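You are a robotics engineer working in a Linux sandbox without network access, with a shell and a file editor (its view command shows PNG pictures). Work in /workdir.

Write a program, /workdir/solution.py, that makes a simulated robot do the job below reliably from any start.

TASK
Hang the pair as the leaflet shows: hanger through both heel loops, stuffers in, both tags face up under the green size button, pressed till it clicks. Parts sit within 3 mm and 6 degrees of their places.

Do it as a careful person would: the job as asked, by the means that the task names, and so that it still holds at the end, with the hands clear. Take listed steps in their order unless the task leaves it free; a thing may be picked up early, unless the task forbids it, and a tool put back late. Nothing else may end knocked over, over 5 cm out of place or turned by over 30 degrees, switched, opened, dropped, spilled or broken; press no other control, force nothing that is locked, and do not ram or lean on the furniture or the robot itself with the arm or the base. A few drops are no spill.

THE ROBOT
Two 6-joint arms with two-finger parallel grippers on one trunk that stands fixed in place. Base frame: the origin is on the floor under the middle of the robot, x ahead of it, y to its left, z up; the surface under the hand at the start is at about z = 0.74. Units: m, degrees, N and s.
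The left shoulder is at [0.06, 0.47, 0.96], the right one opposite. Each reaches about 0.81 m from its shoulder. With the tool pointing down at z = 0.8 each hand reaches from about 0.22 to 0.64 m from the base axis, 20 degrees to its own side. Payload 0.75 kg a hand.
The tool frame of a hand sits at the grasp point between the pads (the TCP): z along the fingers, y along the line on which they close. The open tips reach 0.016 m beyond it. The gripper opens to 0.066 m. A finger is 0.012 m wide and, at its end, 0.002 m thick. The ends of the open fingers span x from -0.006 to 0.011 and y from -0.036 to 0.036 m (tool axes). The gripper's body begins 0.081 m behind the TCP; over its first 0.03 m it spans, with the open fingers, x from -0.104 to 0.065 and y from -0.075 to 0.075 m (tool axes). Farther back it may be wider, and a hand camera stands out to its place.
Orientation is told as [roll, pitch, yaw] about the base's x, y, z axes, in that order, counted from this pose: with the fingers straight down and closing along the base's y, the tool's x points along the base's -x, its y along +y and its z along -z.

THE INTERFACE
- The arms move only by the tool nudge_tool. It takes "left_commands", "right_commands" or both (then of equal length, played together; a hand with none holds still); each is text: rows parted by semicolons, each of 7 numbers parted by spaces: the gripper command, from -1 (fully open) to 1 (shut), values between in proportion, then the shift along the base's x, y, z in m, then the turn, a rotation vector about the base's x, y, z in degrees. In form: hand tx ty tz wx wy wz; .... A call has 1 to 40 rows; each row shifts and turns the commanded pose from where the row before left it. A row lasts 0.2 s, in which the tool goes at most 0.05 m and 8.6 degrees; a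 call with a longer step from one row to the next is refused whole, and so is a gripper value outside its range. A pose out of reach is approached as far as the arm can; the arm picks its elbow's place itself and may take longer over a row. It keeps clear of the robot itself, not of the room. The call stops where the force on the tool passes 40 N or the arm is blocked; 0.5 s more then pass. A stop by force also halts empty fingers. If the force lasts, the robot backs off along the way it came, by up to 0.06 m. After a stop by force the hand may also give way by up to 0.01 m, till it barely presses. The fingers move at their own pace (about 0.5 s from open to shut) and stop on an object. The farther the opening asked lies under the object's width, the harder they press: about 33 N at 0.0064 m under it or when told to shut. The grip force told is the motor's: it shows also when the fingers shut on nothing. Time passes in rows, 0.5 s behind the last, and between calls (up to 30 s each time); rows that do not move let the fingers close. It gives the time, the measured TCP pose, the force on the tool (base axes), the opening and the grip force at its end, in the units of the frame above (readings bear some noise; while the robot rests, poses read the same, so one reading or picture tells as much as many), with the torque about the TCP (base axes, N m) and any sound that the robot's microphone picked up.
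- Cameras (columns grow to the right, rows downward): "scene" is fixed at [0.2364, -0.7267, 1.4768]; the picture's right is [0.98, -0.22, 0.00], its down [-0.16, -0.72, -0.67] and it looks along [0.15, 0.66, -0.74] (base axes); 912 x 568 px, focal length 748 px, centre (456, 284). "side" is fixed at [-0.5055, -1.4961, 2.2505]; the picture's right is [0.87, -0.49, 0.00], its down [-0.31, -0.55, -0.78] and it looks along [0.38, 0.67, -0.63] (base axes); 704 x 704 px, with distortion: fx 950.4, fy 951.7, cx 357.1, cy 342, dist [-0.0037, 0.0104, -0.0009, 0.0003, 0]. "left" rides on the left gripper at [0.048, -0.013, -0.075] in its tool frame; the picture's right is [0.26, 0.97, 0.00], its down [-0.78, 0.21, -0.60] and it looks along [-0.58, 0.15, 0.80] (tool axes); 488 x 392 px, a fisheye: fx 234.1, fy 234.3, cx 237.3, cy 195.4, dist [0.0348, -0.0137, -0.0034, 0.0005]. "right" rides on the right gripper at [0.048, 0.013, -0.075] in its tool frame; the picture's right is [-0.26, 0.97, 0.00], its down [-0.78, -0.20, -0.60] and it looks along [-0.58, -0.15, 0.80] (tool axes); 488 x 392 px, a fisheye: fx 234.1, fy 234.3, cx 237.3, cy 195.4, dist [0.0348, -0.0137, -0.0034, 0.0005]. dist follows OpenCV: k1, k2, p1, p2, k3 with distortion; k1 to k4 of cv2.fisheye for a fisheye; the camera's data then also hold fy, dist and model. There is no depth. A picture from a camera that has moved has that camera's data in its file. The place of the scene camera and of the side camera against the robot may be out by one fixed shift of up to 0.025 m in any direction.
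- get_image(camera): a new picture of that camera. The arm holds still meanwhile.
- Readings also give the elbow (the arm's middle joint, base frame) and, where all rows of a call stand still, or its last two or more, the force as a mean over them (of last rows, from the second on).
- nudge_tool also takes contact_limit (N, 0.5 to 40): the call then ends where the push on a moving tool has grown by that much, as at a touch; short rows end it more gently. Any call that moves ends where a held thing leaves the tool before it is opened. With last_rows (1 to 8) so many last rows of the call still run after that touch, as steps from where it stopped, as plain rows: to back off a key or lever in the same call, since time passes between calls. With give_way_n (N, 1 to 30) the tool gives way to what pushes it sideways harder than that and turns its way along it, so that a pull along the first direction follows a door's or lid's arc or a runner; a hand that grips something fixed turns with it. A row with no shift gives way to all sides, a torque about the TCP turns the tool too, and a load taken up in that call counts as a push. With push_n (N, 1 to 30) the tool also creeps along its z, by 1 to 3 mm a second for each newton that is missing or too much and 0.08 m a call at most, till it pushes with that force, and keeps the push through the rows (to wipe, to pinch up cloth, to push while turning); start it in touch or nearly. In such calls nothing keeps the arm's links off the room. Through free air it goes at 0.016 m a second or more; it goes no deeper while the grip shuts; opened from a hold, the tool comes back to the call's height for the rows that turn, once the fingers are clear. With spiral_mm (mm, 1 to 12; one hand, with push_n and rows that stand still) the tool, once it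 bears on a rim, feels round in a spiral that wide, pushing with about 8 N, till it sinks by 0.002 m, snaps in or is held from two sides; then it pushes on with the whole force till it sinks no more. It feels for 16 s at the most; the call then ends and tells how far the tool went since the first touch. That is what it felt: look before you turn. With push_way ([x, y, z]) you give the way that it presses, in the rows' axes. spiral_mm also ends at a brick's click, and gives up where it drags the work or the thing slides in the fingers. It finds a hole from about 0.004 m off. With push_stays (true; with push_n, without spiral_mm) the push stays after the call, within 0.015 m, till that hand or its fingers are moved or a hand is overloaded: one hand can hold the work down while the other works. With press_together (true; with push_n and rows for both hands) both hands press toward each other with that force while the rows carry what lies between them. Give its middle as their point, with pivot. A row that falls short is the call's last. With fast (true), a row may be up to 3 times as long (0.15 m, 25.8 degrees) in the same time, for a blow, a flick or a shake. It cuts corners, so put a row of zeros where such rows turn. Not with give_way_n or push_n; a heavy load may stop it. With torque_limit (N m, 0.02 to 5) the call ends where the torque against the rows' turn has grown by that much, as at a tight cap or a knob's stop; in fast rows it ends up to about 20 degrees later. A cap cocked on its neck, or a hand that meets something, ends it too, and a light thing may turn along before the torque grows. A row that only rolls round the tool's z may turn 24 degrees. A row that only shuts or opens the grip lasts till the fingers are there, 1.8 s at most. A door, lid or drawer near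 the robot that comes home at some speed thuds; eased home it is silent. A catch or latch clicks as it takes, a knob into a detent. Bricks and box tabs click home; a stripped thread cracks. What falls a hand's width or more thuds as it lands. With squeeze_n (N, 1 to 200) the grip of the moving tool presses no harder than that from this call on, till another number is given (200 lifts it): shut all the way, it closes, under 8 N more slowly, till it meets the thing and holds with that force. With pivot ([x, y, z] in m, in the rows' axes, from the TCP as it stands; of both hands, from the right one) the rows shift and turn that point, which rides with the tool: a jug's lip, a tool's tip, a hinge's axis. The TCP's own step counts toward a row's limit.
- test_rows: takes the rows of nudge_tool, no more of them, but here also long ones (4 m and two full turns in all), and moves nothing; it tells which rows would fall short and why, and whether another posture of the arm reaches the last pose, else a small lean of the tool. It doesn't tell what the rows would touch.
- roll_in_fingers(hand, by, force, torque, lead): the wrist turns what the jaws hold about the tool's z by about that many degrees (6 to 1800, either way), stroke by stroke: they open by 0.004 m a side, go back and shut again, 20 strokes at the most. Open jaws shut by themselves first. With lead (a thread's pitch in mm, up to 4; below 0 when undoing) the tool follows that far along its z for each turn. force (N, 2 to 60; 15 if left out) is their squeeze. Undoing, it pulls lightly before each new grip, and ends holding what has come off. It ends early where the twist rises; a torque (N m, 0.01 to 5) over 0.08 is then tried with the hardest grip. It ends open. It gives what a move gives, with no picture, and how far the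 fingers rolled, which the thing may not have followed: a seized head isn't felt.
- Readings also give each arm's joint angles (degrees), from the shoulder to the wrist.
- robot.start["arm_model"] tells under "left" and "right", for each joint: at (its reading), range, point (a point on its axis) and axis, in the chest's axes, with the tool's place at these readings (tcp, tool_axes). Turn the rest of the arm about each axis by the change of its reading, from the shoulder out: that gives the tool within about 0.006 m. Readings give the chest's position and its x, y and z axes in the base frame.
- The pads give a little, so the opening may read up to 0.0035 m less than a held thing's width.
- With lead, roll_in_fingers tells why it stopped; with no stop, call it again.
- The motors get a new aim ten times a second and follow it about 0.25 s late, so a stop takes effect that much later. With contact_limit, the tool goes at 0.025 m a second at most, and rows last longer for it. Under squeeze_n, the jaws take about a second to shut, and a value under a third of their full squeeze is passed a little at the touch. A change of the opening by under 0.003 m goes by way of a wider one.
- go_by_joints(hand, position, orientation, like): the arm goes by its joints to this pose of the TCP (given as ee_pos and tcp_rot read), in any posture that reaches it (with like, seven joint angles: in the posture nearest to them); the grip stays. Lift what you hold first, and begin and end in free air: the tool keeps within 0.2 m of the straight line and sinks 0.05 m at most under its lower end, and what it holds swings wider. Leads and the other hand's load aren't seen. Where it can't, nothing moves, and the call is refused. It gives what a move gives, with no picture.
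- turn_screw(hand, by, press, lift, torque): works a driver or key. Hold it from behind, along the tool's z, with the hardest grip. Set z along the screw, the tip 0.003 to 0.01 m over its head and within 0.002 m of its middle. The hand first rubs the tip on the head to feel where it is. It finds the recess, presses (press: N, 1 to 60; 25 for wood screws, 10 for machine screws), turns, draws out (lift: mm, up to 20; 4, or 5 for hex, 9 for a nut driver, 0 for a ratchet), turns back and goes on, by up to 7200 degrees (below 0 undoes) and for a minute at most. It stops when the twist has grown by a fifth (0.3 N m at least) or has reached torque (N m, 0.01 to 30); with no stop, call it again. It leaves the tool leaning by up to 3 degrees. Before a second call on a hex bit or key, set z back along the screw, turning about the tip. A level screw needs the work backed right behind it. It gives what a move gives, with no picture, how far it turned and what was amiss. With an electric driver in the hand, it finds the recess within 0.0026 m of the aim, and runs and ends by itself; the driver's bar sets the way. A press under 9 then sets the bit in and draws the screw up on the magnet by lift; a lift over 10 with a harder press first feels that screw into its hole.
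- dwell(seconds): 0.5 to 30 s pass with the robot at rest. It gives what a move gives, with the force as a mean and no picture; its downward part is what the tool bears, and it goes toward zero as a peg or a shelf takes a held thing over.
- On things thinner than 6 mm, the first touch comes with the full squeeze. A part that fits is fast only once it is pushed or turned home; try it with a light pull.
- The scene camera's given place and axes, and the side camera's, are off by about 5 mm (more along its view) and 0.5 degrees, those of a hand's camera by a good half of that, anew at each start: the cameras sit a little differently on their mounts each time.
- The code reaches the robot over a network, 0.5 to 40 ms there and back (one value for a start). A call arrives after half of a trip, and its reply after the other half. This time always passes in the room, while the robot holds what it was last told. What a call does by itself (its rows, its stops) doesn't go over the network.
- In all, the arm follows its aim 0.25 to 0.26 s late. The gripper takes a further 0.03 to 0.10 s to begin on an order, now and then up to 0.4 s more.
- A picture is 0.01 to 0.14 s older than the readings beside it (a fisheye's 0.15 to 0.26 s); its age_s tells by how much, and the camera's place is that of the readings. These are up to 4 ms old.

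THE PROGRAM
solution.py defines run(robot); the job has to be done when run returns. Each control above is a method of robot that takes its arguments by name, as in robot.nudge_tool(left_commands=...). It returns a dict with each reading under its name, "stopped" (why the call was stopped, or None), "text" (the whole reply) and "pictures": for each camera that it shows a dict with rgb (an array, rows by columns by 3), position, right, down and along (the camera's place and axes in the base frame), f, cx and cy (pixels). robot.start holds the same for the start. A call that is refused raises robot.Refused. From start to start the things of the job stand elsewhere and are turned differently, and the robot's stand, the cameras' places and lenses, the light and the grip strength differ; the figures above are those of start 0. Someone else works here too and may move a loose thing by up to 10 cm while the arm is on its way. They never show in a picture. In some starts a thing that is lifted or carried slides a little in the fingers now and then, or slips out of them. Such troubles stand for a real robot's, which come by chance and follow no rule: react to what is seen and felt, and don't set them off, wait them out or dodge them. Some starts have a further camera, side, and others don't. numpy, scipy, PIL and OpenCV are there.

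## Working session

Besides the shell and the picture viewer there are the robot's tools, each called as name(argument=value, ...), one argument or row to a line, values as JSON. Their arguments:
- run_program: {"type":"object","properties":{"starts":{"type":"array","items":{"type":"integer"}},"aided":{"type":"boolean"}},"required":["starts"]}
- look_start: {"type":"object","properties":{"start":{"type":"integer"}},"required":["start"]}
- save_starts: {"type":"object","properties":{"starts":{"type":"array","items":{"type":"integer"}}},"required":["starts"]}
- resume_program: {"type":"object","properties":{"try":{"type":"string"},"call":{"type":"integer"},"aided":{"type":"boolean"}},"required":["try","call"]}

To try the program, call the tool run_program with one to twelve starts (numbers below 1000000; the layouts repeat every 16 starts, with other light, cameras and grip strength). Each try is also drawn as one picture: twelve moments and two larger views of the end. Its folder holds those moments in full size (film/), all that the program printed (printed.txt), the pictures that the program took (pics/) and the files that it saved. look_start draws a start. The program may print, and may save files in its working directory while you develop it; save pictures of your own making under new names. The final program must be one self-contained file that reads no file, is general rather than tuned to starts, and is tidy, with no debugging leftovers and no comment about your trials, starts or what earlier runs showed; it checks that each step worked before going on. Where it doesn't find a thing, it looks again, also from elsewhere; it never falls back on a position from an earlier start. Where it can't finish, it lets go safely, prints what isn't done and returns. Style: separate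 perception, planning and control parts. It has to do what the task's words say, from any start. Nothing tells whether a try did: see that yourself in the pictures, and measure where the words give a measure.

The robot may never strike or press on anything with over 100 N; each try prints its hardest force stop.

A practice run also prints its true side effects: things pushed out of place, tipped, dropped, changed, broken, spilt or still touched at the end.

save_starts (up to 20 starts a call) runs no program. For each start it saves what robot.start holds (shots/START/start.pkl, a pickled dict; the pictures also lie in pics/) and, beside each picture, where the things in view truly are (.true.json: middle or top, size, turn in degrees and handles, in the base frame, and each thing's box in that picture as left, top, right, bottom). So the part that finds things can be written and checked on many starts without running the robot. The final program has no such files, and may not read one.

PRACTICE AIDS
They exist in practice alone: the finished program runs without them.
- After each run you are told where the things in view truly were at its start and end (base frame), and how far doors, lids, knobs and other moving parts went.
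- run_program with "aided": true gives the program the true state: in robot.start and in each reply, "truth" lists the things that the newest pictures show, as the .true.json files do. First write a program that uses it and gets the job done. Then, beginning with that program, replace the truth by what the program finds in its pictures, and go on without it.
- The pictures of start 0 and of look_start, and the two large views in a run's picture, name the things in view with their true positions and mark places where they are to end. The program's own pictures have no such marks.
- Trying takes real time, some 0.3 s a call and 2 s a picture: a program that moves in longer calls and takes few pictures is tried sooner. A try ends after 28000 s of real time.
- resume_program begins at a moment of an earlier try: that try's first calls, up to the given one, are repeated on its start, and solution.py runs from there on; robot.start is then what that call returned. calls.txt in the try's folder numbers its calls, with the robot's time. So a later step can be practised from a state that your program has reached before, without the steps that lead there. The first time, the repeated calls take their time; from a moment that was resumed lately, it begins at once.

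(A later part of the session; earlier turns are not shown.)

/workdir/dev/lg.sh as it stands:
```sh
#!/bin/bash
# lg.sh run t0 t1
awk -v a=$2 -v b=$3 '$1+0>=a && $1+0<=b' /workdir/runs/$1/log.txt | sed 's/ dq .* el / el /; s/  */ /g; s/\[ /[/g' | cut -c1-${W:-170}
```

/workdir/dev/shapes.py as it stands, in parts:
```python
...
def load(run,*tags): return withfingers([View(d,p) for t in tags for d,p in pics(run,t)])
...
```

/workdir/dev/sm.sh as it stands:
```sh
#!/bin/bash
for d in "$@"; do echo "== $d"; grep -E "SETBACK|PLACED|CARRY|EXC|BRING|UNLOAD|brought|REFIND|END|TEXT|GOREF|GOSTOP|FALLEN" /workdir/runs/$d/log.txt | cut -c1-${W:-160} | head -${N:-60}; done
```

```bash
cd /workdir; W=150 dev/sm.sh 019_start1 019_start6 019_start8
```

```text
== 019_start1
  20.3 CARRY hanger left final tip [-28.   0.   9.] lean 25b roll 0 cost 2.9 from [378. 294. 762.] 9 to [382. -55. 810.] 0 call 9
  63.2   brought hanger 1.0 mm 0.4 0.3 deg [0.49 0.1  0.92] el 72
  66.3 PLACED hanger 0.6 mm 0.4 0.2 deg [ 0.52  0.18 -0.27]
  66.3 CARRY left shoe right final tip [64.  0. 48.] lean 18b roll -10 cost 7.1 from [ 353. -473.  740.] -4 to [402.  -9. 740.] -0 call 40
 139.0   brought left shoe 2.4 mm 0.1 0.0 deg [-0.27  0.32  2.38] el 62
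 143.0 PLACED left shoe 0.4 mm 0.1 0.6 deg [ 0.47 -0.29 -0.52]
 143.0 CARRY right shoe right final tip [64.  0. 48.] lean 10b roll 0 cost 0.8 from [ 378. -184.  740.] -74 to [400. -96. 740.] -0 call 74
 184.7   brought right shoe 2.1 mm 0.2 0.2 deg [0.15 0.46 1.79] el 72
 188.8 PLACED right shoe 0.4 mm 0.3 0.5 deg [ 0.15 -0.48 -0.55]
 188.8 CARRY stuffer right final tip [ 0.  0. 52.] lean 25b roll 0 cost 2.9 from [ 261. -172.  740.] 118 to [448. -11. 762.] 0 call 103
 242.5   brought stuffer 3.4 mm 0.1 0.1 deg [ 0.17 -0.35  3.34] el 63
 246.0 PLACED stuffer 2.0 mm 0.3 0.4 deg [ 0.96 -1.5   0.33]
 246.0 CARRY stuffer right final tip [ 0.  0. 52.] lean 15b roll 0 cost 1.4 from [ 599. -310.  740.] 136 to [447. -97. 763.] -180 call 139
 283.2   brought stuffer 3.3 mm 0.2 0.2 deg [0.13 0.44 3.21] el 81
 286.3 PLACED stuffer 1.5 mm 0.7 0.5 deg [-0.38  1.24  0.18]
 286.3 CARRY kraft tag left final tip [-36.   0.  -3.] lean 15b roll 0 cost 3.1 from [398. 197. 762.] 9 to [354. -53. 814.] -90 call 171
 337.5   brought kraft tag 1.3 mm 0.2 0.6 deg [0.57 0.95 0.96] el 72
 340.8 PLACED kraft tag 1.1 mm 0.2 0.3 deg [0.66 0.89 0.36]
 340.8 CARRY barcode tag left final tip [-36.   0.  -3.] lean 25c roll 0 cost 8.0 from [408. 132. 762.] 9 to [354. -54. 815.] 90 call 201
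 379.0   BRINGFAIL the barcode tag sits too crooked in the fingers
 379.0 SETBACK barcode tag : the barcode tag sits too crooked in the fingers
 379.0 UNLOAD barcode tag
 395.5   brought barcode tag 1.6 mm 0.1 0.8 deg [-0.26 -0.27  1.68] el 92
 401.3 CARRY barcode tag left final tip [-36.   0.  -3.] lean 25c roll 0 cost 10.3 from [371. 120. 762.] -156 to [354. -54. 815.] 90 call 233
 430.1   brought barcode tag 1.1 mm 0.1 0.4 deg [-0.35 -0.32  0.9 ] el 55
 433.3 PLACED barcode tag 0.6 mm 0.0 0.0 deg [-0.33 -0.19  0.52]
 433.3 CARRY green button left final tip [0. 0. 7.] lean 25b roll 0 cost 1.6 from [265. 266. 740.] 0 to [354. -54. 816.] 75 call 257
 452.5   REFIND False
 452.5 SETBACK green button : the green button has slipped
 452.5 UNLOAD green button
 459.0 CARRY green button left final tip [0. 0. 7.] lean 25b roll 0 cost 1.7 from [264. 266. 740.] -0 to [354. -55. 816.] 105 call 274
 469.7   REFIND True
 495.7   brought green button 3.1 mm 0.0 0.8 deg [-0.52  0.66  2.95] el 80
 498.9    TEXT None ['heard: snap']
 503.9 PLACED green button 0.8 mm 0.0 0.1 deg [-0.67 -0.14  0.48]
 514.7 END cpu 73 pics 110 calls 310
== 019_start6
  21.7 CARRY hanger left final tip [-28.   0.   9.] lean 30c roll 0 cost 3.1 from [327. 267. 762.] -12 to [333. -97. 810.] -0 call 9
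  62.8   brought hanger 0.5 mm 0.0 0.1 deg [ 0.17 -0.46  0.21] el 74
  65.9 PLACED hanger 0.8 mm 0.1 0.4 deg [ 0.43 -0.54 -0.37]
  65.9 CARRY stuffer left aside tip [ 0.  0. 52.] lean 5b roll 0 cost 1.6 from [316.   6. 740.] 12 to [260.  30. 740.] 20 call 38
  92.9   brought stuffer 2.7 mm 0.6 0.3 deg [0.13 0.04 2.72] el 88
  96.1 PLACED stuffer 1.0 mm 0.4 0.2 deg [-0.37 -0.88  0.09]
  96.1 CARRY left shoe right final tip [64.  0. 48.] lean 15b roll 0 cost 1.3 from [ 238. -399.  740.] -44 to [349. -54. 740.] 0 call 59
 153.7   brought left shoe 2.1 mm 0.3 0.4 deg [ 0.17 -0.06  1.74] el 77
 158.9 PLACED left shoe 0.8 mm 0.2 0.5 deg [-0.15 -0.65 -0.56]
 158.9 CARRY right shoe right final tip [64.  0. 48.] lean 0b roll 0 cost 0.3 from [ 267. -273.  740.] 16 to [ 349. -141.  740.] 0 call 90
 196.5   brought right shoe 1.7 mm 0.1 0.1 deg [0.57 0.22 1.75] el 85
 201.6 PLACED right shoe 1.2 mm 0.1 0.4 deg [-0.85  0.86 -0.01]
 201.6 CARRY stuffer right final tip [ 0.  0. 52.] lean 10b roll 0 cost 0.8 from [260.  28. 740.] 20 to [396. -56. 762.] 1 call 117
 233.0   brought stuffer 3.3 mm 0.3 1.0 deg [-0.3   0.42  3.19] el 75
 236.7 PLACED stuffer 1.9 mm 0.3 1.8 deg [0.2  0.96 0.39]
 236.7 CARRY stuffer right final tip [ 0.  0. 52.] lean 20b roll 0 cost 2.9 from [ 486. -253.  740.] 132 to [ 397. -140.  763.] -179 call 145
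 274.5   brought stuffer 3.2 mm 0.0 0.3 deg [ 0.61 -0.03  3.15] el 103
 277.4 PLACED stuffer 1.6 mm 0.2 0.4 deg [0.21 1.34 0.25]
 277.4 CARRY kraft tag left final tip [-36.   0.  -3.] lean 10c roll 0 cost 5.8 from [308. 166. 762.] -12 to [304. -98. 813.] -90 call 176
 316.2   brought kraft tag 0.6 mm 0.1 0.3 deg [-0.31  0.33  0.48] el 58
 319.1 PLACED kraft tag 0.6 mm 0.1 0.4 deg [-0.37  0.35  0.36]
 319.1 CARRY barcode tag left final tip [-36.   0.  -3.] lean 25c roll 0 cost 9.0 from [291. 104. 762.] -12 to [304. -98. 814.] 90 call 202
 366.8   brought barcode tag 3.9 mm 0.3 0.8 deg [-0.64 -0.87  3.65] el 41
 370.5 PLACED barcode tag 1.2 mm 0.6 0.3 deg [-0.78 -0.5   0.57]
 370.5 CARRY green button left final tip [0. 0. 7.] lean 25b roll 0 cost 2.1 from [384. 236. 740.] 0 to [304. -98. 816.] 60 call 239
 421.8    TEXT None ['heard: snap']
 425.3   brought green button 1.3 mm 0.0 1.2 deg [-0.06  0.29  1.24] el 69
 430.4 PLACED green button 0.3 mm 0.0 0.3 deg [ 0.1  -0.1   0.28]
 440.9 END cpu 65 pics 104 calls 281
== 019_start8
  23.1 CARRY hanger left final tip [-28.   0.   8.] lean 15b roll 0 cost 2.2 from [355. 377. 762.] 1 to [331. -46. 810.] 0 call 9
  66.7   brought hanger 0.9 mm 0.2 0.1 deg [ 0.25 -0.09  0.84] el 72
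  69.8 PLACED hanger 0.5 mm 0.2 0.0 deg [ 0.05 -0.24 -0.47]
  69.8 CARRY left shoe right final tip [56.  0. 48.] lean 16b roll -5 cost 3.6 from [ 527. -503.  740.] 88 to [351.  -7. 740.] 0 call 40
 107.1   BRINGFAIL the right hand has no free path
 143.0   brought left shoe 2.6 mm 0.1 0.3 deg [0.19 0.32 2.4 ] el 65
 147.9 PLACED left shoe 1.0 mm 0.0 0.3 deg [0.24 0.81 0.61]
 147.9 CARRY stuffer right aside tip [ 0.  0. 52.] lean 0b roll 0 cost 0.7 from [ 443. -183.  740.] 133 to [ 435. -215.  740.] 160 call 78
 174.1   brought stuffer 3.3 mm 0.0 0.4 deg [1.26 0.25 3.08] el 94
 177.3 PLACED stuffer 1.4 mm 0.2 0.3 deg [ 1.29 -0.14 -0.03]
 177.3 CARRY right shoe right final tip [64.  0. 48.] lean 0b roll 0 cost 0.6 from [ 229. -118.  740.] -60 to [352. -91. 740.] 0 call 98
 214.4   brought right shoe 2.6 mm 0.1 0.4 deg [ 0.47 -0.42  2.14] el 73
 219.1 PLACED right shoe 0.7 mm 0.3 0.4 deg [ 0.18 -0.77  0.08]
 219.1 CARRY hanger right final tip [-28.   0.   7.] lean 0b roll 0 cost 1.8 from [329. -35. 811.] -31 to [333. -48. 810.] -0 call 124
 233.7 SETBACK hanger : the hand's camera does not make out the hanger
 236.2 CARRY hanger right final tip [-28.   0.   7.] lean 5b roll 0 cost 1.8 from [329. -35. 811.] -31 to [332. -48. 810.] -0 call 132
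 249.9 SETBACK hanger : the hand's camera does not make out the hanger
 252.4 CARRY hanger right final tip [-28.   0.   8.] lean 10c roll 0 cost 1.9 from [328. -35. 811.] -31 to [332. -48. 810.] -0 call 140
 264.6 SETBACK hanger : the hand's camera does not make out the hanger
 267.1 CARRY hanger right final tip [-28.   0.   7.] lean 5c roll 0 cost 1.8 from [328. -35. 811.] -31 to [332. -48. 810.] -0 call 147
 278.8 SETBACK hanger : the hand's camera does not make out the hanger
 282.0 CARRY hanger right final tip [-28.   0.   8.] lean 10c roll 0 cost 2.1 from [328. -35. 811.] -31 to [332. -48. 810.] -0 call 155
 287.6 SETBACK hanger : the hand's camera does not make out the hanger
 290.3 CARRY hanger right final tip [-28.   0.   7.] lean 5b roll 0 cost 2.1 from [328. -35. 811.] -31 to [332. -48. 810.] -0 call 161
 295.8 SETBACK hanger : the hand's camera does not make out the hanger
 298.3 CARRY hanger right final tip [-28.   0.   8.] lean 10c roll 0 cost 2.2 from [328. -35. 811.] -31 to [332. -48. 810.] -0 call 167
 308.6 SETBACK hanger : the hand's camera does not make out the hanger
 311.2 CARRY hanger right final tip [-28.   0.   8.] lean 20b roll 0 cost 2.2 from [328. -35. 811.] -31 to [332. -48. 810.] -0 call 174
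 322.9 SETBACK hanger : the hand's camera does not make out the hanger
 325.6 CARRY hanger right final tip [-28.   0.   8.] lean 20c roll 0 cost 2.2 from [328. -35. 811.] -31 to [332. -48. 810.] -0 call 181
 338.8 SETBACK hanger : the hand's camera does not make out the hanger
 348.6 END cpu 69 pics 77 calls 192
```

View /workdir/runs/019_start1/film.png

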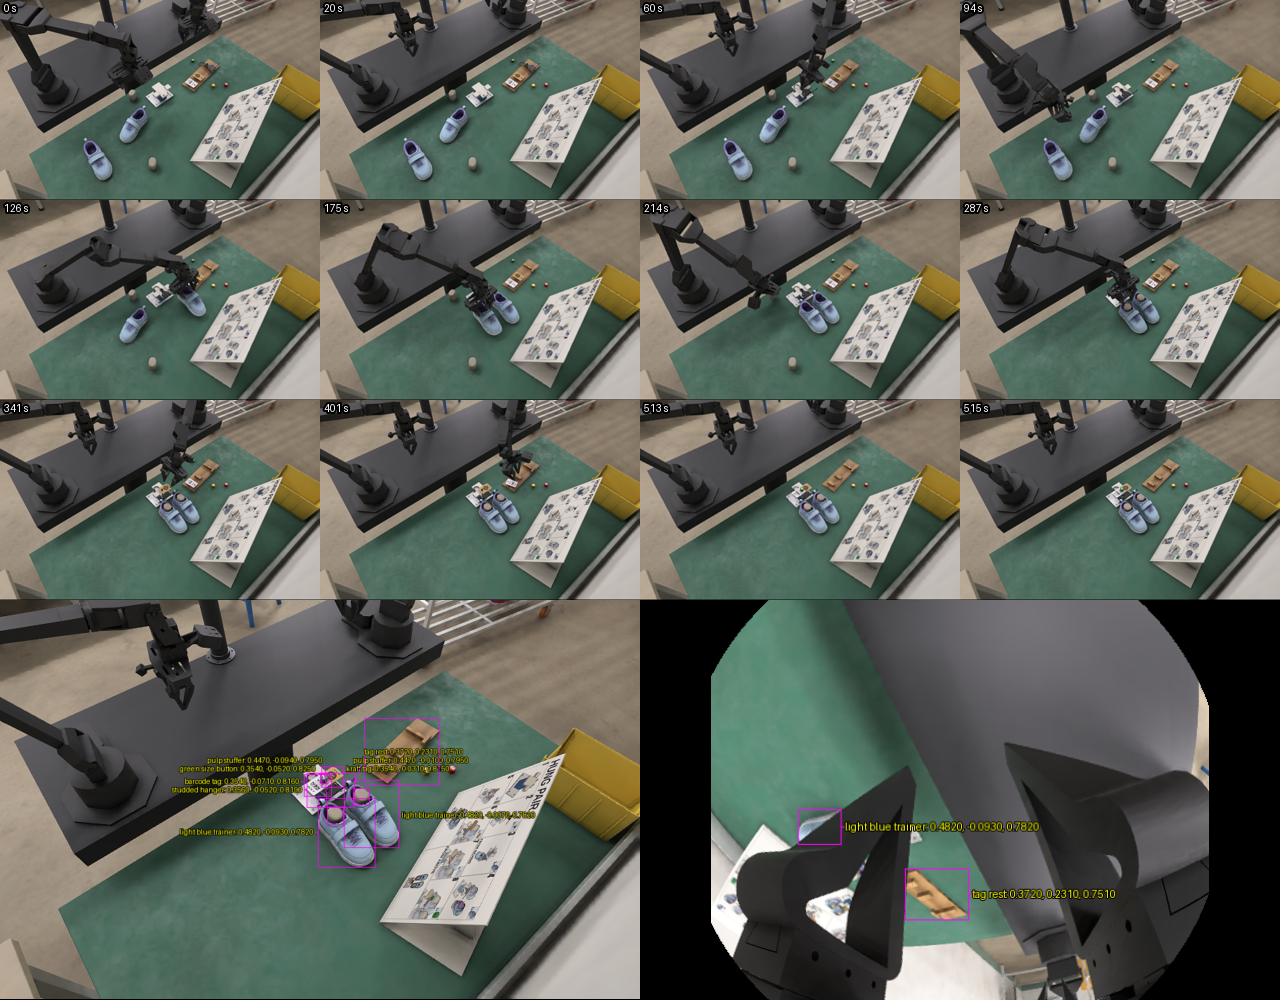

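```bash
cd /workdir; dev/lg.sh 019_start8 100 150 | grep -v "in hand" | cut -c1-190; echo; dev/lg.sh 019_start8 195 236 | grep -v "in hand"| cut -c1-190
```

```text
 102.0 mv r n5 28.9mm err [-1.5 -0.5 -1.8] [-0.1 0.4 -0.1] el 85 F [3.5, 0.3, -2.6]
 103.2 mv r n1 2.4mm err [-0. -0.2 -0. ] [0. 0.2 0. ] el 85 F [0.8, 0.6, -2.5]
 103.2 pic 16 call 52 right 0.4s stu:0.47/109/0 *lef:0.35/233/4
 103.2 steered [-0.21 0.03 -0.08] [-0.09 -0.09 0.32]
 104.9 shut 25 gap 53.9 22.4
 104.9 pic 17 call 54 right 0.5s *lef:0.36/214/1 stu:0.47/111/2
 107.1 mv r n3 25.0mm err [0.5 0. -0.2] [0. -0. 0.2] el 84 F [5.8, -0.4, -0.7]
 107.1 pic 18 call 56 right 0.5s *lef:0.36/212/1 stu:0.57/78/1
 107.1 BRINGFAIL the right hand has no free path
 109.2 shut 25 gap 53.9 23.0
 109.2 pic 19 call 58 right 0.4s *lef:0.36/209/0 stu:0.59/78/0
 111.4 mv r n3 25.0mm err [0.2 -0.4 0.6] [-0.2 -0.2 0.1] el 83 F [-5.2, 0.4, -4.0]
 111.4 pic 20 call 60 right 0.5s *lef:0.35/211/0 stu:0.65/51/0
 133.6 mv r n83 505.0mm err [-0.3 1.1 0.3] [0.2 0. 0.1] el 52 F [-2.0, -3.3, -3.4]
 133.6 pic 21 call 65 right 0.5s *lef:0.43/206/3 han:0.44/20/3 jig:0.55/119/2 res:0.26/107/2! bar:0.50/47/1 kra:0.58/72/0
 136.2 mv r n5 28.3mm err [0.3 1.4 1.5] [0.2 0.1 0.2] el 54 F [-9.6, -17.4, -2.2]
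 137.4 mv r n1 2.0mm err [0.4 -0.4 0. ] [-0.2 0.1 -0.2] el 54 F [-1.9, -3.7, -1.5]
 137.4 pic 22 call 68 right 0.3s *lef:0.42/199/1 han:0.29/55/3 jig:0.52/148/2 res:0.11/51/1! bar:0.47/33/0 kra:0.56/27/0
 137.4 steered [0.7 -0.89 -0.53] [0.01 0.26 -0.41]
 139.5 mv r n3 14.1mm err [1.4 1. -1.2] [0.2 -0.1 -0.1] el 60 F [3.3, 7.6, -2.0]
 140.7 mv r n1 2.2mm err [0.3 -0. -0.5] [0. 0. 0.2] el 60 F [0.9, 1.7, -2.8]
 140.7 pic 23 call 71 right 0.6s *lef:0.42/198/2 han:0.28/78/4 jig:0.45/169/2 res:0.14/49/1! bar:0.46/41/0 kra:0.57/35/0
 140.7 steered [0.67 0.12 -0.61] [-0. 0.02 0.23]
 143.0 mv r n3 14.1mm err [0.1 -0.1 -0.4] [-0.1 -0.1 0.1] el 65 F [7.5, 11.1, -2.1]
 143.0 pic 24 call 73 right 0.7s *lef:0.41/195/1 han:0.17/175/6!! jig:0.37/201/1 res:0.14/46/2! bar:0.45/40/0 kra:0.55/36/0
 143.0 steered [-0.09 0.15 -0.01] [0.12 -0.07 0.14]
 143.0 pic 25 call 74 right 0.7s *lef:0.41/192/1 han:0.14/165/7!! jig:0.36/197/0 res:0.14/46/2! bar:0.45/40/0 kra:0.54/35/1
 143.0 brought left shoe 2.6 mm 0.1 0.3 deg [0.19 0.32 2.4 ] el 65
 147.9 mv r n6 49.3mm err [0.8 2.2 3.7] [0.4 -0.4 0. ] el 63 F [-3.7, -7.2, -2.1]
 147.9 pic 26 call 77 right 0.5s han:0.18/216/1!! jig:0.47/218/0 res:0.31/113/1 stu:0.61/34/2 bar:0.50/34/0 kra:0.64/56/0 *lef:0.52/260/4
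 147.9 PLACED left shoe 1.0 mm 0.0 0.3 deg [0.24 0.81 0.61]
 147.9 pic 27 call 78 scene 0.3s rig:0.31/28/3 res:0.55/132/1 lef:0.48/47/3 jig:0.71/41/2 stu:0.67/76/1 stu:0.59/73/2 bar:0.59/105/1 kra:0.58/110/1 gre:0.53/32/0
 147.9 CARRY stuffer right aside tip [0. 0. 52.] lean 0b roll 0 cost 0.7 from [443. -183. 740.] 133 to [435. -215. 740.] 160 call 78

 195.6 shut 25 gap 55.0 23.2
 195.6 pic 41 call 107 right 0.5s *rig:0.40/210/0 jig:0.70/114/1 han:0.01/38/0!! lef:0.36/51/0
 197.9 mv r n3 25.0mm err [-0.4 -0.8 0.1] [-0. -0. 0.] el 117 F [-1.4, -2.7, -3.8]
 197.9 pic 42 call 109 right 0.4s *rig:0.40/192/0 jig:0.56/96/2 han:0.10/47/0! lef:0.44/85/1
 205.7 mv r n27 158.1mm err [1.4 -1.6 2.4] [0.2 -0.1 -0. ] el 83 F [3.7, 3.0, -0.6]
 205.7 pic 43 call 112 right 0.6s *rig:0.40/204/1 lef:0.50/211/1 jig:0.38/100/1 han:0.20/113/25! res:0.31/39/0 stu:0.65/122/3 bar:0.41/73/1 kra:0.52/57/0
 208.7 mv r n6 31.0mm err [-1.9 -2.4 1.1] [-0.2 0.4 -0.1] el 81 F [-8.4, -8.6, -2.5]
 209.8 mv r n1 3.0mm err [-0.1 -0.1 -0.1] [0. -0.1 -0.2] el 82 F [7.2, 7.2, -1.7]
 209.8 pic 44 call 115 right 0.7s *rig:0.40/205/1 lef:0.44/141/0 jig:0.43/136/1 han:0.55/78/17 res:-0.42/1/0! stu:0.67/107/2 bar:0.34/30/0 kra:-0.23/6/0!
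 209.8 steered [-0.63 -0.51 -0.24] [0.27 -0.53 -0.38]
 212.2 mv r n3 15.5mm err [-0.8 -0.8 -0.2] [-0.3 0.2 -0.1] el 77 F [-9.0, -10.2, -2.4]
 212.2 pic 45 call 117 right 0.4s *rig:0.41/209/1 lef:0.38/143/2 jig:0.47/184/2 han:0.45/108/3 res:-0.24/5/0! stu:0.66/84/1 bar:0.28/32/0 kra:-0.24/5/0!
 212.2 steered [-0.11 -0.36 -0.48] [-0.07 -0.15 -0.18]
 214.4 mv r n3 14.4mm err [0.3 -0.4 -0.8] [-0.3 0. 0. ] el 73 F [2.6, 2.1, -1.7]
 214.4 pic 46 call 119 right 0.7s *rig:0.37/212/2 lef:0.36/121/2 jig:0.44/244/1 han:0.32/137/17 res:-0.21/7/0! stu:0.71/66/0 bar:0.35/31/0 kra:0.41/14/0
 214.4 steered [0.02 -0.34 -0.02] [-0.26 -0.2 -0.07]
 214.4 pic 47 call 120 right 0.7s *rig:0.37/208/1 lef:0.35/120/1 jig:0.45/239/1 han:0.35/162/7 res:-0.20/8/0! stu:0.72/66/0 bar:0.30/34/0 kra:0.34/15/0
 214.4 brought right shoe 2.6 mm 0.1 0.4 deg [0.47 -0.42 2.14] el 73
 219.1 mv r n6 52.4mm err [0.4 1.8 -0.2] [0.3 0. 0.4] el 70 F [10.9, 13.3, -0.4]
 219.1 pic 48 call 123 right 0.4s lef:0.51/260/1 jig:0.47/260/2 han:0.04/194/1!! res:0.39/58/2 stu:0.70/89/1 bar:0.43/96/2 kra:0.55/93/1 *rig:0.49/250/3
 219.1 PLACED right shoe 0.7 mm 0.3 0.4 deg [0.18 -0.77 0.08]
 219.1 pic 49 call 124 scene 0.2s res:0.54/141/0 rig:0.48/51/4 jig:0.69/134/2 han:-0.00/88/1!! stu:0.65/76/1 stu:0.60/72/6 bar:0.59/106/1 kra:0.57/109/0 gre:0.54/32/0 yel
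 219.1 CARRY hanger right final tip [-28. 0. 7.] lean 0b roll 0 cost 1.8 from [329. -35. 811.] -31 to [333. -48. 810.] -0 call 124
 231.5 mv r n38 127.0mm err [0.2 0.1 -1.2] [-0.1 0.1 0.3] el 67 F [2.8, 5.7, -0.4]
 231.5 pic 50 call 128 right 0.5s jig:0.59/260/1 lef:0.47/191/1 rig:0.40/194/1 stu:0.57/26/2 *han:0.00/244/2!!
 233.7 mv r n3 16.9mm err [-1.6 -0.9 0.1] [0. 0.1 0.2] el 68 F [-0.1, -1.2, -0.9]
 233.7 pic 51 call 130 right 0.3s jig:0.64/260/1 lef:0.49/157/0 rig:0.38/192/1 stu:0.61/28/2 *han:0.01/230/5!!
 233.7 SETBACK hanger : the hand's camera does not make out the hanger
```

```bash
cd /workdir/dev; python cmp.py 019_start8 v 23r 26r 48r 50r; python cmp.py 019_start8 21 22 23 24 26 44 46 48 | cut -c1-250
```

```text
pic 21 right jig [334.4 -46.9 739.7] 0.1
  rest         est [343.3 310.9 740.2] 1.6 true [341. 305.] 0.74 2.0
  left shoe    est [430.2  37.3 767.9] 0.9 true [430.  33.] 0.759 1.0
  right shoe   est [ 270.8 -188.8  740.5] -60.1 true [ 267. -192.] 0.74 -60.0
  hanger       est [309.  -47.1 809. ] -0.3 true [307. -50.] 0.797 6.0
  kraft tag    est [344.1 275.  762.1] 2.0 true [342. 270.] 0.762 2.0
  barcode tag  est [345.9 209.4 761.9] 1.7 true [344. 205.] 0.762 2.0
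  stuffer      est [ 451.9 -396.8  740. ] 151.1 true [ 447. -394.] 0.74 150.0
  stuffer      est [ 443.9 -183.6  740. ] 134.6 true [ 440. -185.] 0.74 -52.0
  green button est [308.9 131.4 740. ] -0.5 true [306. 126.] 0.74 21.0
  yellow button est [423.1 225.3 740. ] -0.3 true [420. 220.] 0.74 0.0
  red button   est [463.5 285.1 740. ] -0.2 true [460. 280.] 0.74 0.0
pic 22 right jig [334.4 -46.9 739.7] 0.1
  rest         est [343.3 310.9 740.2] 1.6 true [341. 305.] 0.74 2.0
  left shoe    est [434.   24.1 741.5] -0.3 true [432.  22.] 0.739 0.0
  right shoe   est [ 270.8 -188.8  740.5] -60.1 true [ 267. -192.] 0.74 -60.0
  hanger       est [309.  -47.2 808.8] -0.5 true [307. -50.] 0.797 6.0
  kraft tag    est [344.  275.  762.1] 1.9 true [342. 270.] 0.762 2.0
  barcode tag  est [346.  209.4 761.9] 1.6 true [344. 205.] 0.762 2.0
  stuffer      est [ 451.8 -396.8  740. ] 151.1 true [ 447. -394.] 0.74 150.0
  stuffer      est [ 443.8 -183.6  740. ] 134.6 true [ 440. -185.] 0.74 -52.0
  green button est [308.9 131.4 740. ] -0.6 true [306. 126.] 0.74 21.0
  yellow button est [423.1 225.3 740. ] -0.3 true [420. 220.] 0.74 0.0
  red button   est [463.5 285.1 740. ] -0.2 true [460. 280.] 0.74 0.0
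pic 23 right jig [334.3 -47.  739.7] 0.1
  rest         est [343.2 310.8 740.2] 1.6 true [341. 305.] 0.74 2.0
  left shoe    est [434.2  10.4 741.5] 0.3 true [431.   8.] 0.739 1.0
  right shoe   est [ 270.6 -188.9  740.5] -60.1 true [ 267. -192.] 0.74 -60.0
  hanger       est [308.8 -47.3 808.9] -0.6 true [307. -50.] 0.797 6.0
  kraft tag    est [343.9 274.9 762.1] 1.9 true [342. 270.] 0.762 2.0
  barcode tag  est [345.9 209.3 761.9] 1.6 true [344. 205.] 0.762 2.0
  stuffer      est [ 451.7 -396.9  740. ] 151.1 true [ 447. -394.] 0.74 150.0
  stuffer      est [ 443.7 -183.7  740. ] 134.6 true [ 440. -185.] 0.74 -52.0
  green button est [308.8 131.3 740. ] -0.6 true [306. 126.] 0.74 21.0
  yellow button est [423.  225.2 740. ] -0.3 true [420. 220.] 0.74 0.0
  red button   est [463.4 285.  740. ] -0.2 true [460. 280.] 0.74 0.0
pic 24 right jig [334.3 -47.  739.7] 0.1
  rest         est [343.2 310.8 740.2] 1.6 true [341. 305.] 0.74 2.0
  left shoe    est [434.6  -3.5 742.2] 0.2 true [432.  -6.] 0.74 1.0
  right shoe   est [ 270.6 -188.9  740.5] -60.1 true [ 267. -192.] 0.74 -60.0
  hanger       est [308.8 -47.3 808.9] -0.6 true [306. -47.] 0.796 1.0
  kraft tag    est [343.9 274.9 762.1] 1.9 true [342. 270.] 0.762 2.0
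  barcode tag  est [345.9 209.4 761.9] 1.6 true [344. 205.] 0.762 2.0
  stuffer      est [ 451.7 -396.9  740. ] 151.1 true [ 447. -394.] 0.74 150.0
  stuffer      est [ 443.7 -183.7  740. ] 134.6 true [ 440. -185.] 0.74 -52.0
  green button est [308.8 131.3 740. ] -0.6 true [306. 126.] 0.74 21.0
  yellow button est [423.  225.2 740. ] -0.3 true [420. 220.] 0.74 0.0
  red button   est [463.4 285.  740. ] -0.2 true [460. 280.] 0.74 0.0
pic 26 right jig [334.  -47.  739.7] 0.1
  rest         est [342.7 310.5 740.2] 1.6 true [341. 305.] 0.74 2.0
  left shoe    est [434.5  -3.1 740.5] 0.0 true [432.  -6.] 0.739 0.0
  right shoe   est [ 270.3 -188.9  740.5] -60.1 true [ 267. -192.] 0.74 -60.0
  hanger       est [308.4 -47.3 808.9] -0.6 true [307. -47.] 0.797 0.0
  kraft tag    est [343.5 274.6 762.1] 1.9 true [342. 270.] 0.762 2.0
  barcode tag  est [345.6 209.3 761.9] 1.6 true [344. 205.] 0.762 2.0
  stuffer      est [ 451.3 -396.8  740. ] 151.2 true [ 447. -394.] 0.74 150.0
  stuffer      est [ 442.9 -183.2  739.9] 132.9 true [ 440. -185.] 0.74 -52.0
  green button est [308.4 131.3 740. ] -0.6 true [306. 126.] 0.74 21.0
  yellow button est [422.6 225.  740. ] -0.3 true [420. 220.] 0.74 0.0
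  red button   est [463.  284.9 740. ] -0.2 true [460. 280.] 0.74 0.0
pic 44 right jig [332.8 -47.7 739.8] -0.1
  rest         est [341.9 310.  740.2] 1.6 true [341. 305.] 0.74 2.0
  left shoe    est [432.7  -4.4 740.9] 0.2 true [432.  -6.] 0.739 0.0
  right shoe   est [ 432.  -120.1  742.4] -0.5 true [ 432. -122.] 0.742 0.0
  hanger       est [304.8 -20.1 809. ] -33.1 true [307. -47.] 0.797 0.0
  kraft tag    est [342.7 274.2 762.1] 1.9 true [342. 270.] 0.762 2.0
  barcode tag  est [344.6 208.9 761.7] 1.5 true [344. 205.] 0.762 2.0
  stuffer      est [ 449.1 -396.4  740. ] 151.5 true [ 447. -394.] 0.74 150.0
  stuffer      est [ 433.6 -214.8  740.2] 159.5 true [ 434. -217.] 0.74 -21.0
  green button est [307.4 130.6 739.9] -0.3 true [306. 126.] 0.74 21.0
  yellow button est [421.8 224.6 740. ] -0.4 true [420. 220.] 0.74 0.0
  red button   est [462.2 284.4 740. ] -0.3 true [460. 280.] 0.74 0.0
pic 46 right jig [332.7 -47.6 739.9] -0.1
  rest         est [341.8 310.  740.2] 1.6 true [341. 305.] 0.74 2.0
  left shoe    est [432.6  -4.4 740.9] 0.3 true [432.  -6.] 0.739 0.0
  right shoe   est [433.2 -91.4 742.5] -0.2 true [432. -94.] 0.741 0.0
  hanger       est [306.4 -21.1 809.7] -31.8 true [307. -47.] 0.797 0.0
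  kraft tag    est [342.6 274.2 762.1] 1.9 true [342. 270.] 0.762 2.0
  barcode tag  est [344.5 208.9 761.7] 1.5 true [344. 205.] 0.762 2.0
  stuffer      est [ 449.1 -396.4  740. ] 151.5 true [ 447. -394.] 0.74 150.0
  stuffer      est [ 433.7 -214.7  740.1] 159.3 true [ 434. -217.] 0.74 -21.0
  green button est [307.3 130.6 739.9] -0.3 true [306. 126.] 0.74 21.0
  yellow button est [421.7 224.6 740. ] -0.4 true [420. 220.] 0.74 0.0
  red button   est [462.1 284.4 740. ] -0.3 true [460. 280.] 0.74 0.0
pic 48 right jig [332.7 -47.5 739.9] -0.1
  rest         est [341.8 309.9 740.2] 1.6 true [341. 305.] 0.74 2.0
  left shoe    est [432.5  -4.3 740.9] 0.3 true [432.  -6.] 0.739 0.0
  right shoe   est [433.1 -91.  740.2] 0.2 true [432. -94.] 0.74 0.0
  hanger       est [306.8 -21.3 810. ] -31.1 true [307. -47.] 0.797 0.0
  kraft tag    est [342.4 274.1 762.1] 1.9 true [342. 270.] 0.762 2.0
  barcode tag  est [344.3 208.8 761.8] 1.5 true [344. 205.] 0.762 2.0
  stuffer      est [ 449.1 -396.2  740. ] 151.5 true [ 447. -394.] 0.74 150.0
  stuffer      est [ 433.9 -214.5  740. ] 159.3 true [ 434. -217.] 0.74 -21.0
  green button est [307.3 130.6 739.9] -0.3 true [306. 126.] 0.74 21.0
  yellow button est [421.5 224.6 740. ] -0.4 true [420. 220.] 0.74 0.0
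  red button   est [462.  284.4 740. ] -0.3 true [460. 280.] 0.74 0.0
```

View /workdir/v/o.png

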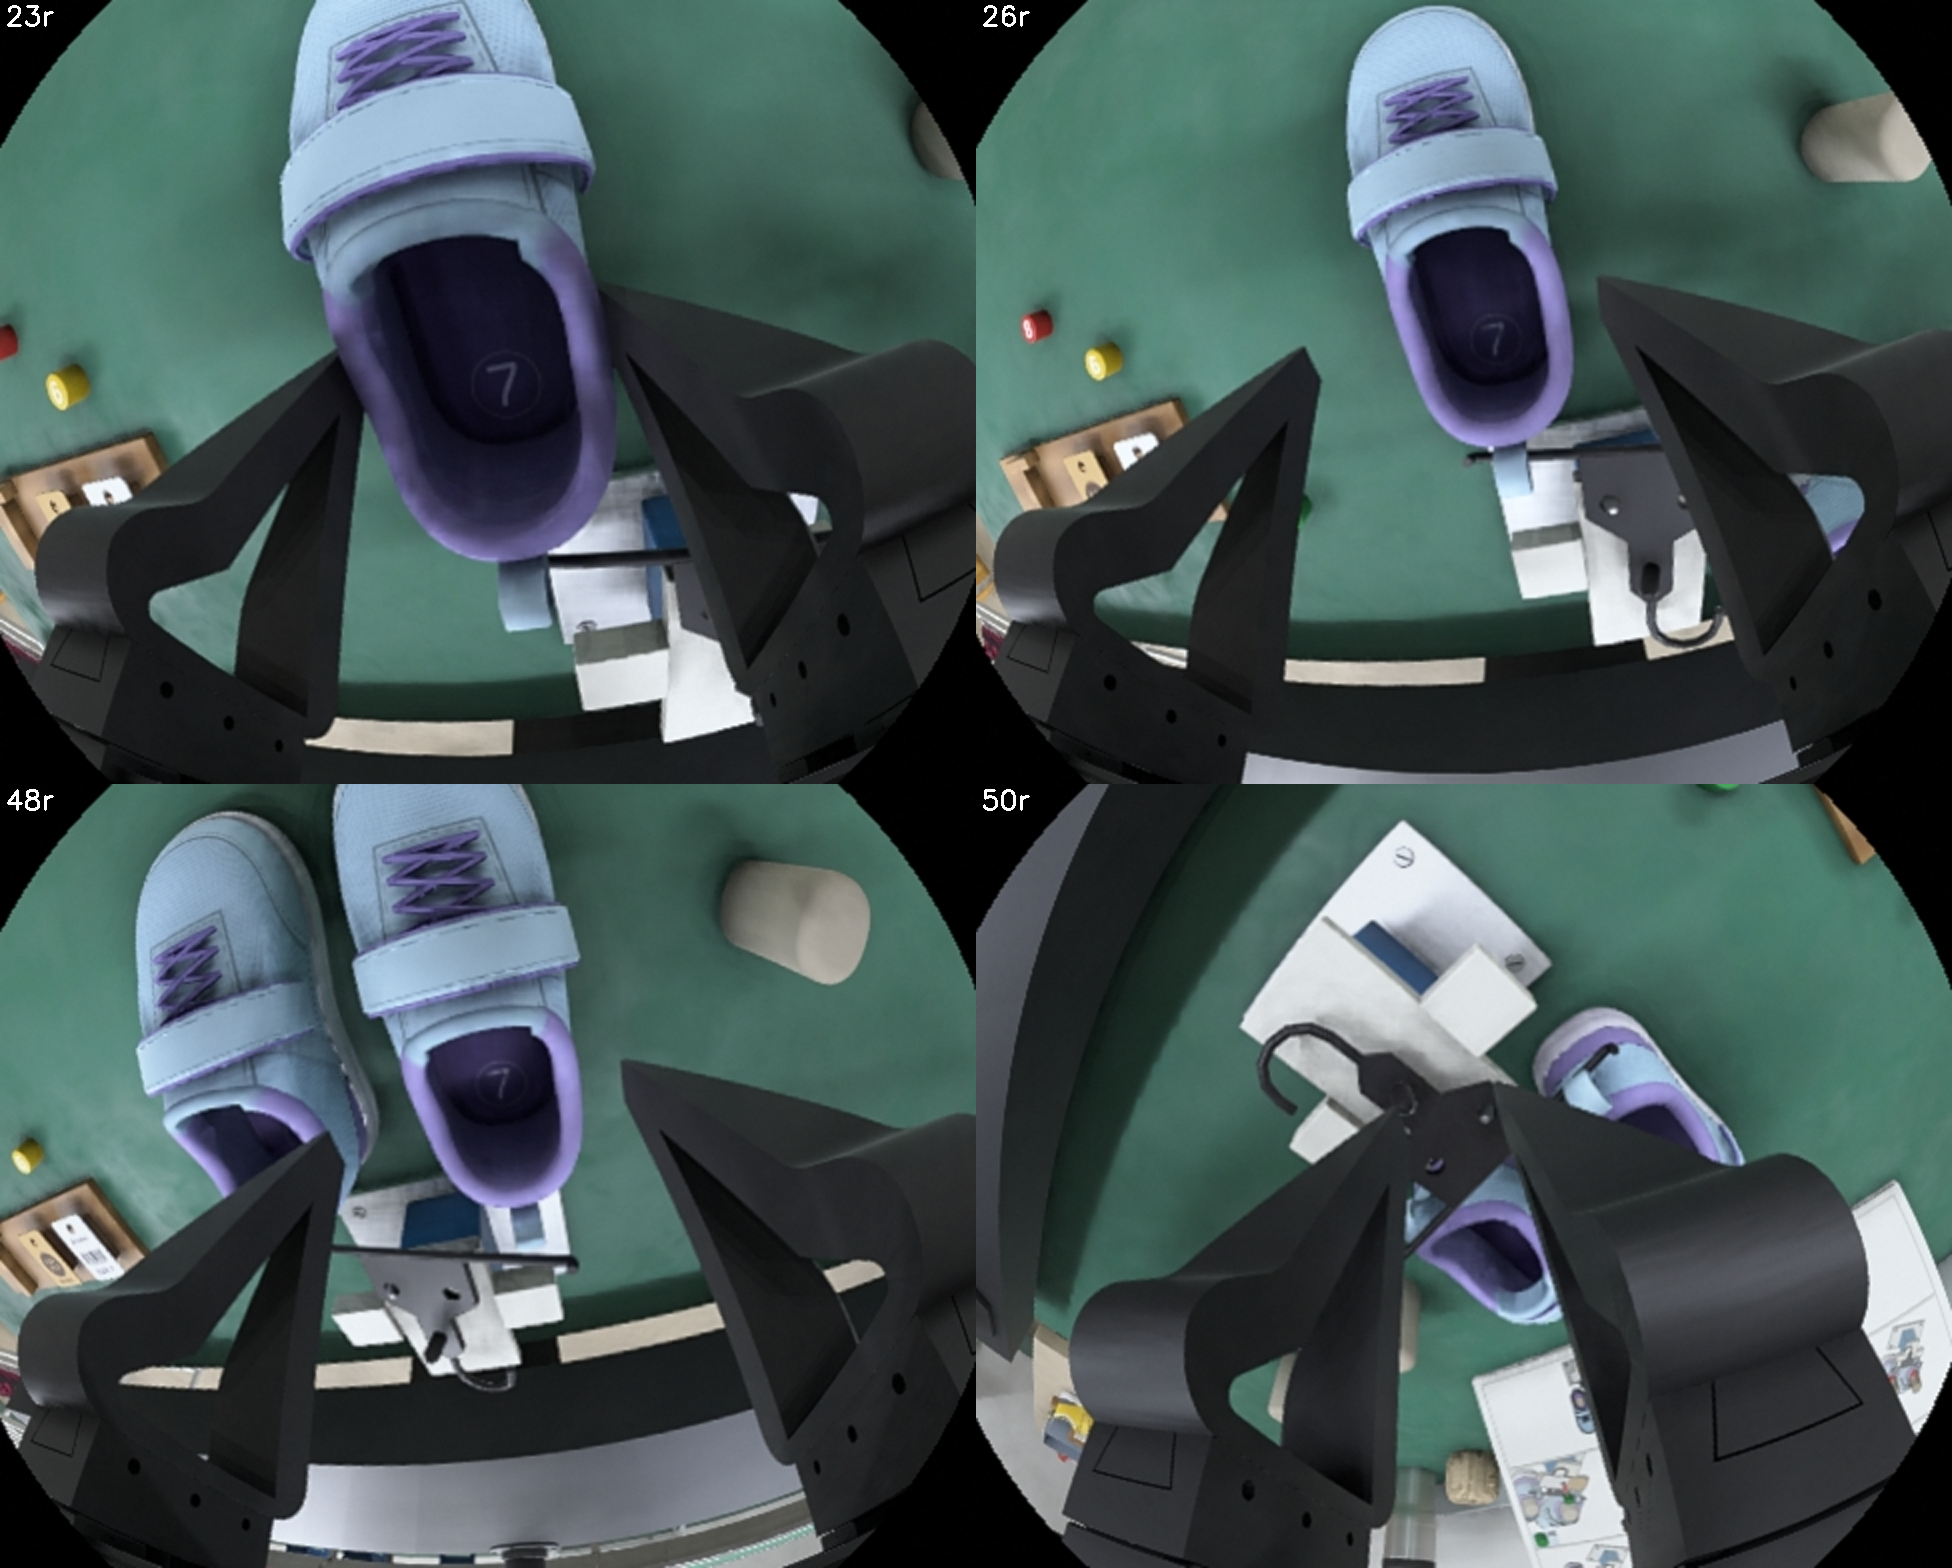

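```bash
cd /workdir/dev; cat > tr.py <<'EOF'
import sys,pickle,glob
run,name=sys.argv[1:3]; last=None
for f in sorted(glob.glob(f'/workdir/runs/{run}/st/*.pkl')):
    d=pickle.load(open(f,'rb'))
    cur=[(t['centre'],t['foot_top_z'],t['yaw']) for t in d['truth'] or [] if name in t['name']]
    if cur and cur!=last: print(f[-7:-4],d['camera'],cur); last=cur
EOF
python tr.py 019_start8 hanger | head -12; cd ..; dev/lg.sh 019_start8 55 100 | cut -c1-200; ls runs/019_start8/film
```

```text
001 scene [([0.33, 0.369, 0.771], [0.761, 0.78], -88.0)]
008 left [([0.328, 0.37, 0.796], [0.787, 0.806], -89.0)]
009 left [([0.304, -0.05, 0.853], [0.844, 0.863], -90.0)]
010 left [([0.305, -0.05, 0.834], [0.824, 0.844], -90.0)]
011 left [([0.306, -0.05, 0.82], [0.81, 0.831], -91.0)]
012 left [([0.306, -0.05, 0.819], [0.809, 0.828], -90.0)]
021 right [([0.307, -0.05, 0.826], [0.797, 0.854], -84.0)]
024 right [([0.306, -0.047, 0.827], [0.796, 0.857], -89.0)]
025 right [([0.307, -0.047, 0.827], [0.796, 0.857], -90.0)]
026 right [([0.307, -0.047, 0.827], [0.797, 0.857], -90.0)]
 57.9 mv l n35 426.5mm err [0.5 1. -0.2] [0.2 -0.2 0.2] el 70 F [1.9, -3.8, -0.7]
 57.9 pic 9 call 28 left 0.2s *han:0.63/260/1 jig:0.48/210/3 rig:0.49/260/9
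 57.9 in hand [-0.05 -0.11 -0.69] [-0.27 -0.28 -0.12] gap 5.4
 60.1 mv l n4 20.1mm err [0.3 -0.2 1.2] [-0.3 -0.2 0.1] el 72 F [3.4, -5.8, -0.1]
 61.2 mv l n1 1.4mm err [-0.6 0.1 0.2] [0. -0.1 0.3] el 72 F [1.3, -1.5, 0.0]
 61.2 pic 10 call 31 left 0.1s *han:0.67/260/1 jig:0.50/226/3 rig:0.49/260/3
 61.2 in hand [-0.03 -0.06 -0.73] [-0.33 -0.39 -0.16] gap 5.4
 61.2 steered [0.04 0.56 0.2 ] [-0.16 0.04 0.16]
 63.1 mv l n3 14.2mm err [0.3 1.5 1.3] [-0.1 -0.1 0.1] el 73 F [-2.1, 3.4, -0.3]
 64.5 mv l n1 2.0mm err [0.7 0.1 1.6] [0. 0.2 0.2] el 72 F [-0.7, 2.0, -0.6]
 65.6 mv l n1 1.7mm err [1.2 0.5 0.5] [0.1 -0. 0.3] el 72 F [-6.0, 13.3, -1.7]
 66.7 mv l n1 1.3mm err [1. -0. 0.2] [-0.2 -0. -0. ] el 72 F [6.6, -13.1, 0.9]
 66.7 pic 11 call 36 left 0.2s *han:0.68/260/4 jig:0.50/260/2 rig:0.48/253/2
 66.7 in hand [-0.04 -0.01 -0.7 ] [-0.33 -0.5 0.05] gap 5.4
 66.7 brought hanger 0.9 mm 0.2 0.1 deg [0.25 -0.09 0.84] el 72
 69.8 mv l n4 29.5mm err [-0.5 -0.1 -2.3] [-0.2 0.2 -0.1] el 71 F [7.8, -15.7, -0.5]
 69.8 pic 12 call 39 left 0.1s jig:0.53/260/1 rig:0.51/260/4 res:0.54/38/2 *han:0.69/260/3
 69.8 PLACED hanger 0.5 mm 0.2 0.0 deg [0.05 -0.24 -0.47]
 69.8 pic 13 call 40 scene 0.4s rig:0.29/23/1 lef:0.57/260/36! jig:0.68/91/2 han:0.78/14/0 stu:0.59/76/1 gre:0.54/32/0
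 69.8 CARRY left shoe right final tip [56. 0. 48.] lean 16b roll -5 cost 3.6 from [527. -503. 740.] 88 to [351. -7. 740.] 0 call 40
 86.0 mv l n36 391.3mm err [0.3 -1.6 1. ] [-0.3 -0.1 0.2] el 122 F [-0.9, 1.6, -2.8]
 94.5 mv r n32 504.7mm err [-2.5 0.6 1.3] [-0.1 0. 0.1] el 80 F [3.3, -1.2, -0.6]
 94.5 pic 14 call 45 right 0.2s rig:0.39/26/0 stu:0.49/86/37! *lef:0.45/260/8
 97.5 mv r n8 45.1mm err [-0.2 -0.5 -2.9] [-0. 0.1 -0.2] el 85 F [10.6, 0.9, -3.1]
 98.6 mv r n1 2.7mm err [1.4 -0.1 0.3] [0. -0.4 -0.2] el 85 F [2.4, -0.3, 0.1]
 99.8 mv r n1 1.4mm err [1. -0.3 0.2] [0.2 -0.2 -0.2] el 85 F [2.4, -0.1, -0.2]
 99.8 pic 15 call 49 right 0.1s stu:0.51/111/27 *lef:0.47/260/10
 99.8 steered [0.71 -1.07 -1.13] [-0.13 -0.75 0.14]
00_0s.png
01_23s.png
02_47s.png
03_70s.png
04_107s.png
05_145s.png
06_169s.png
07_209s.png
08_250s.png
09_281s.png
10_311s.png
11_349s.png
```

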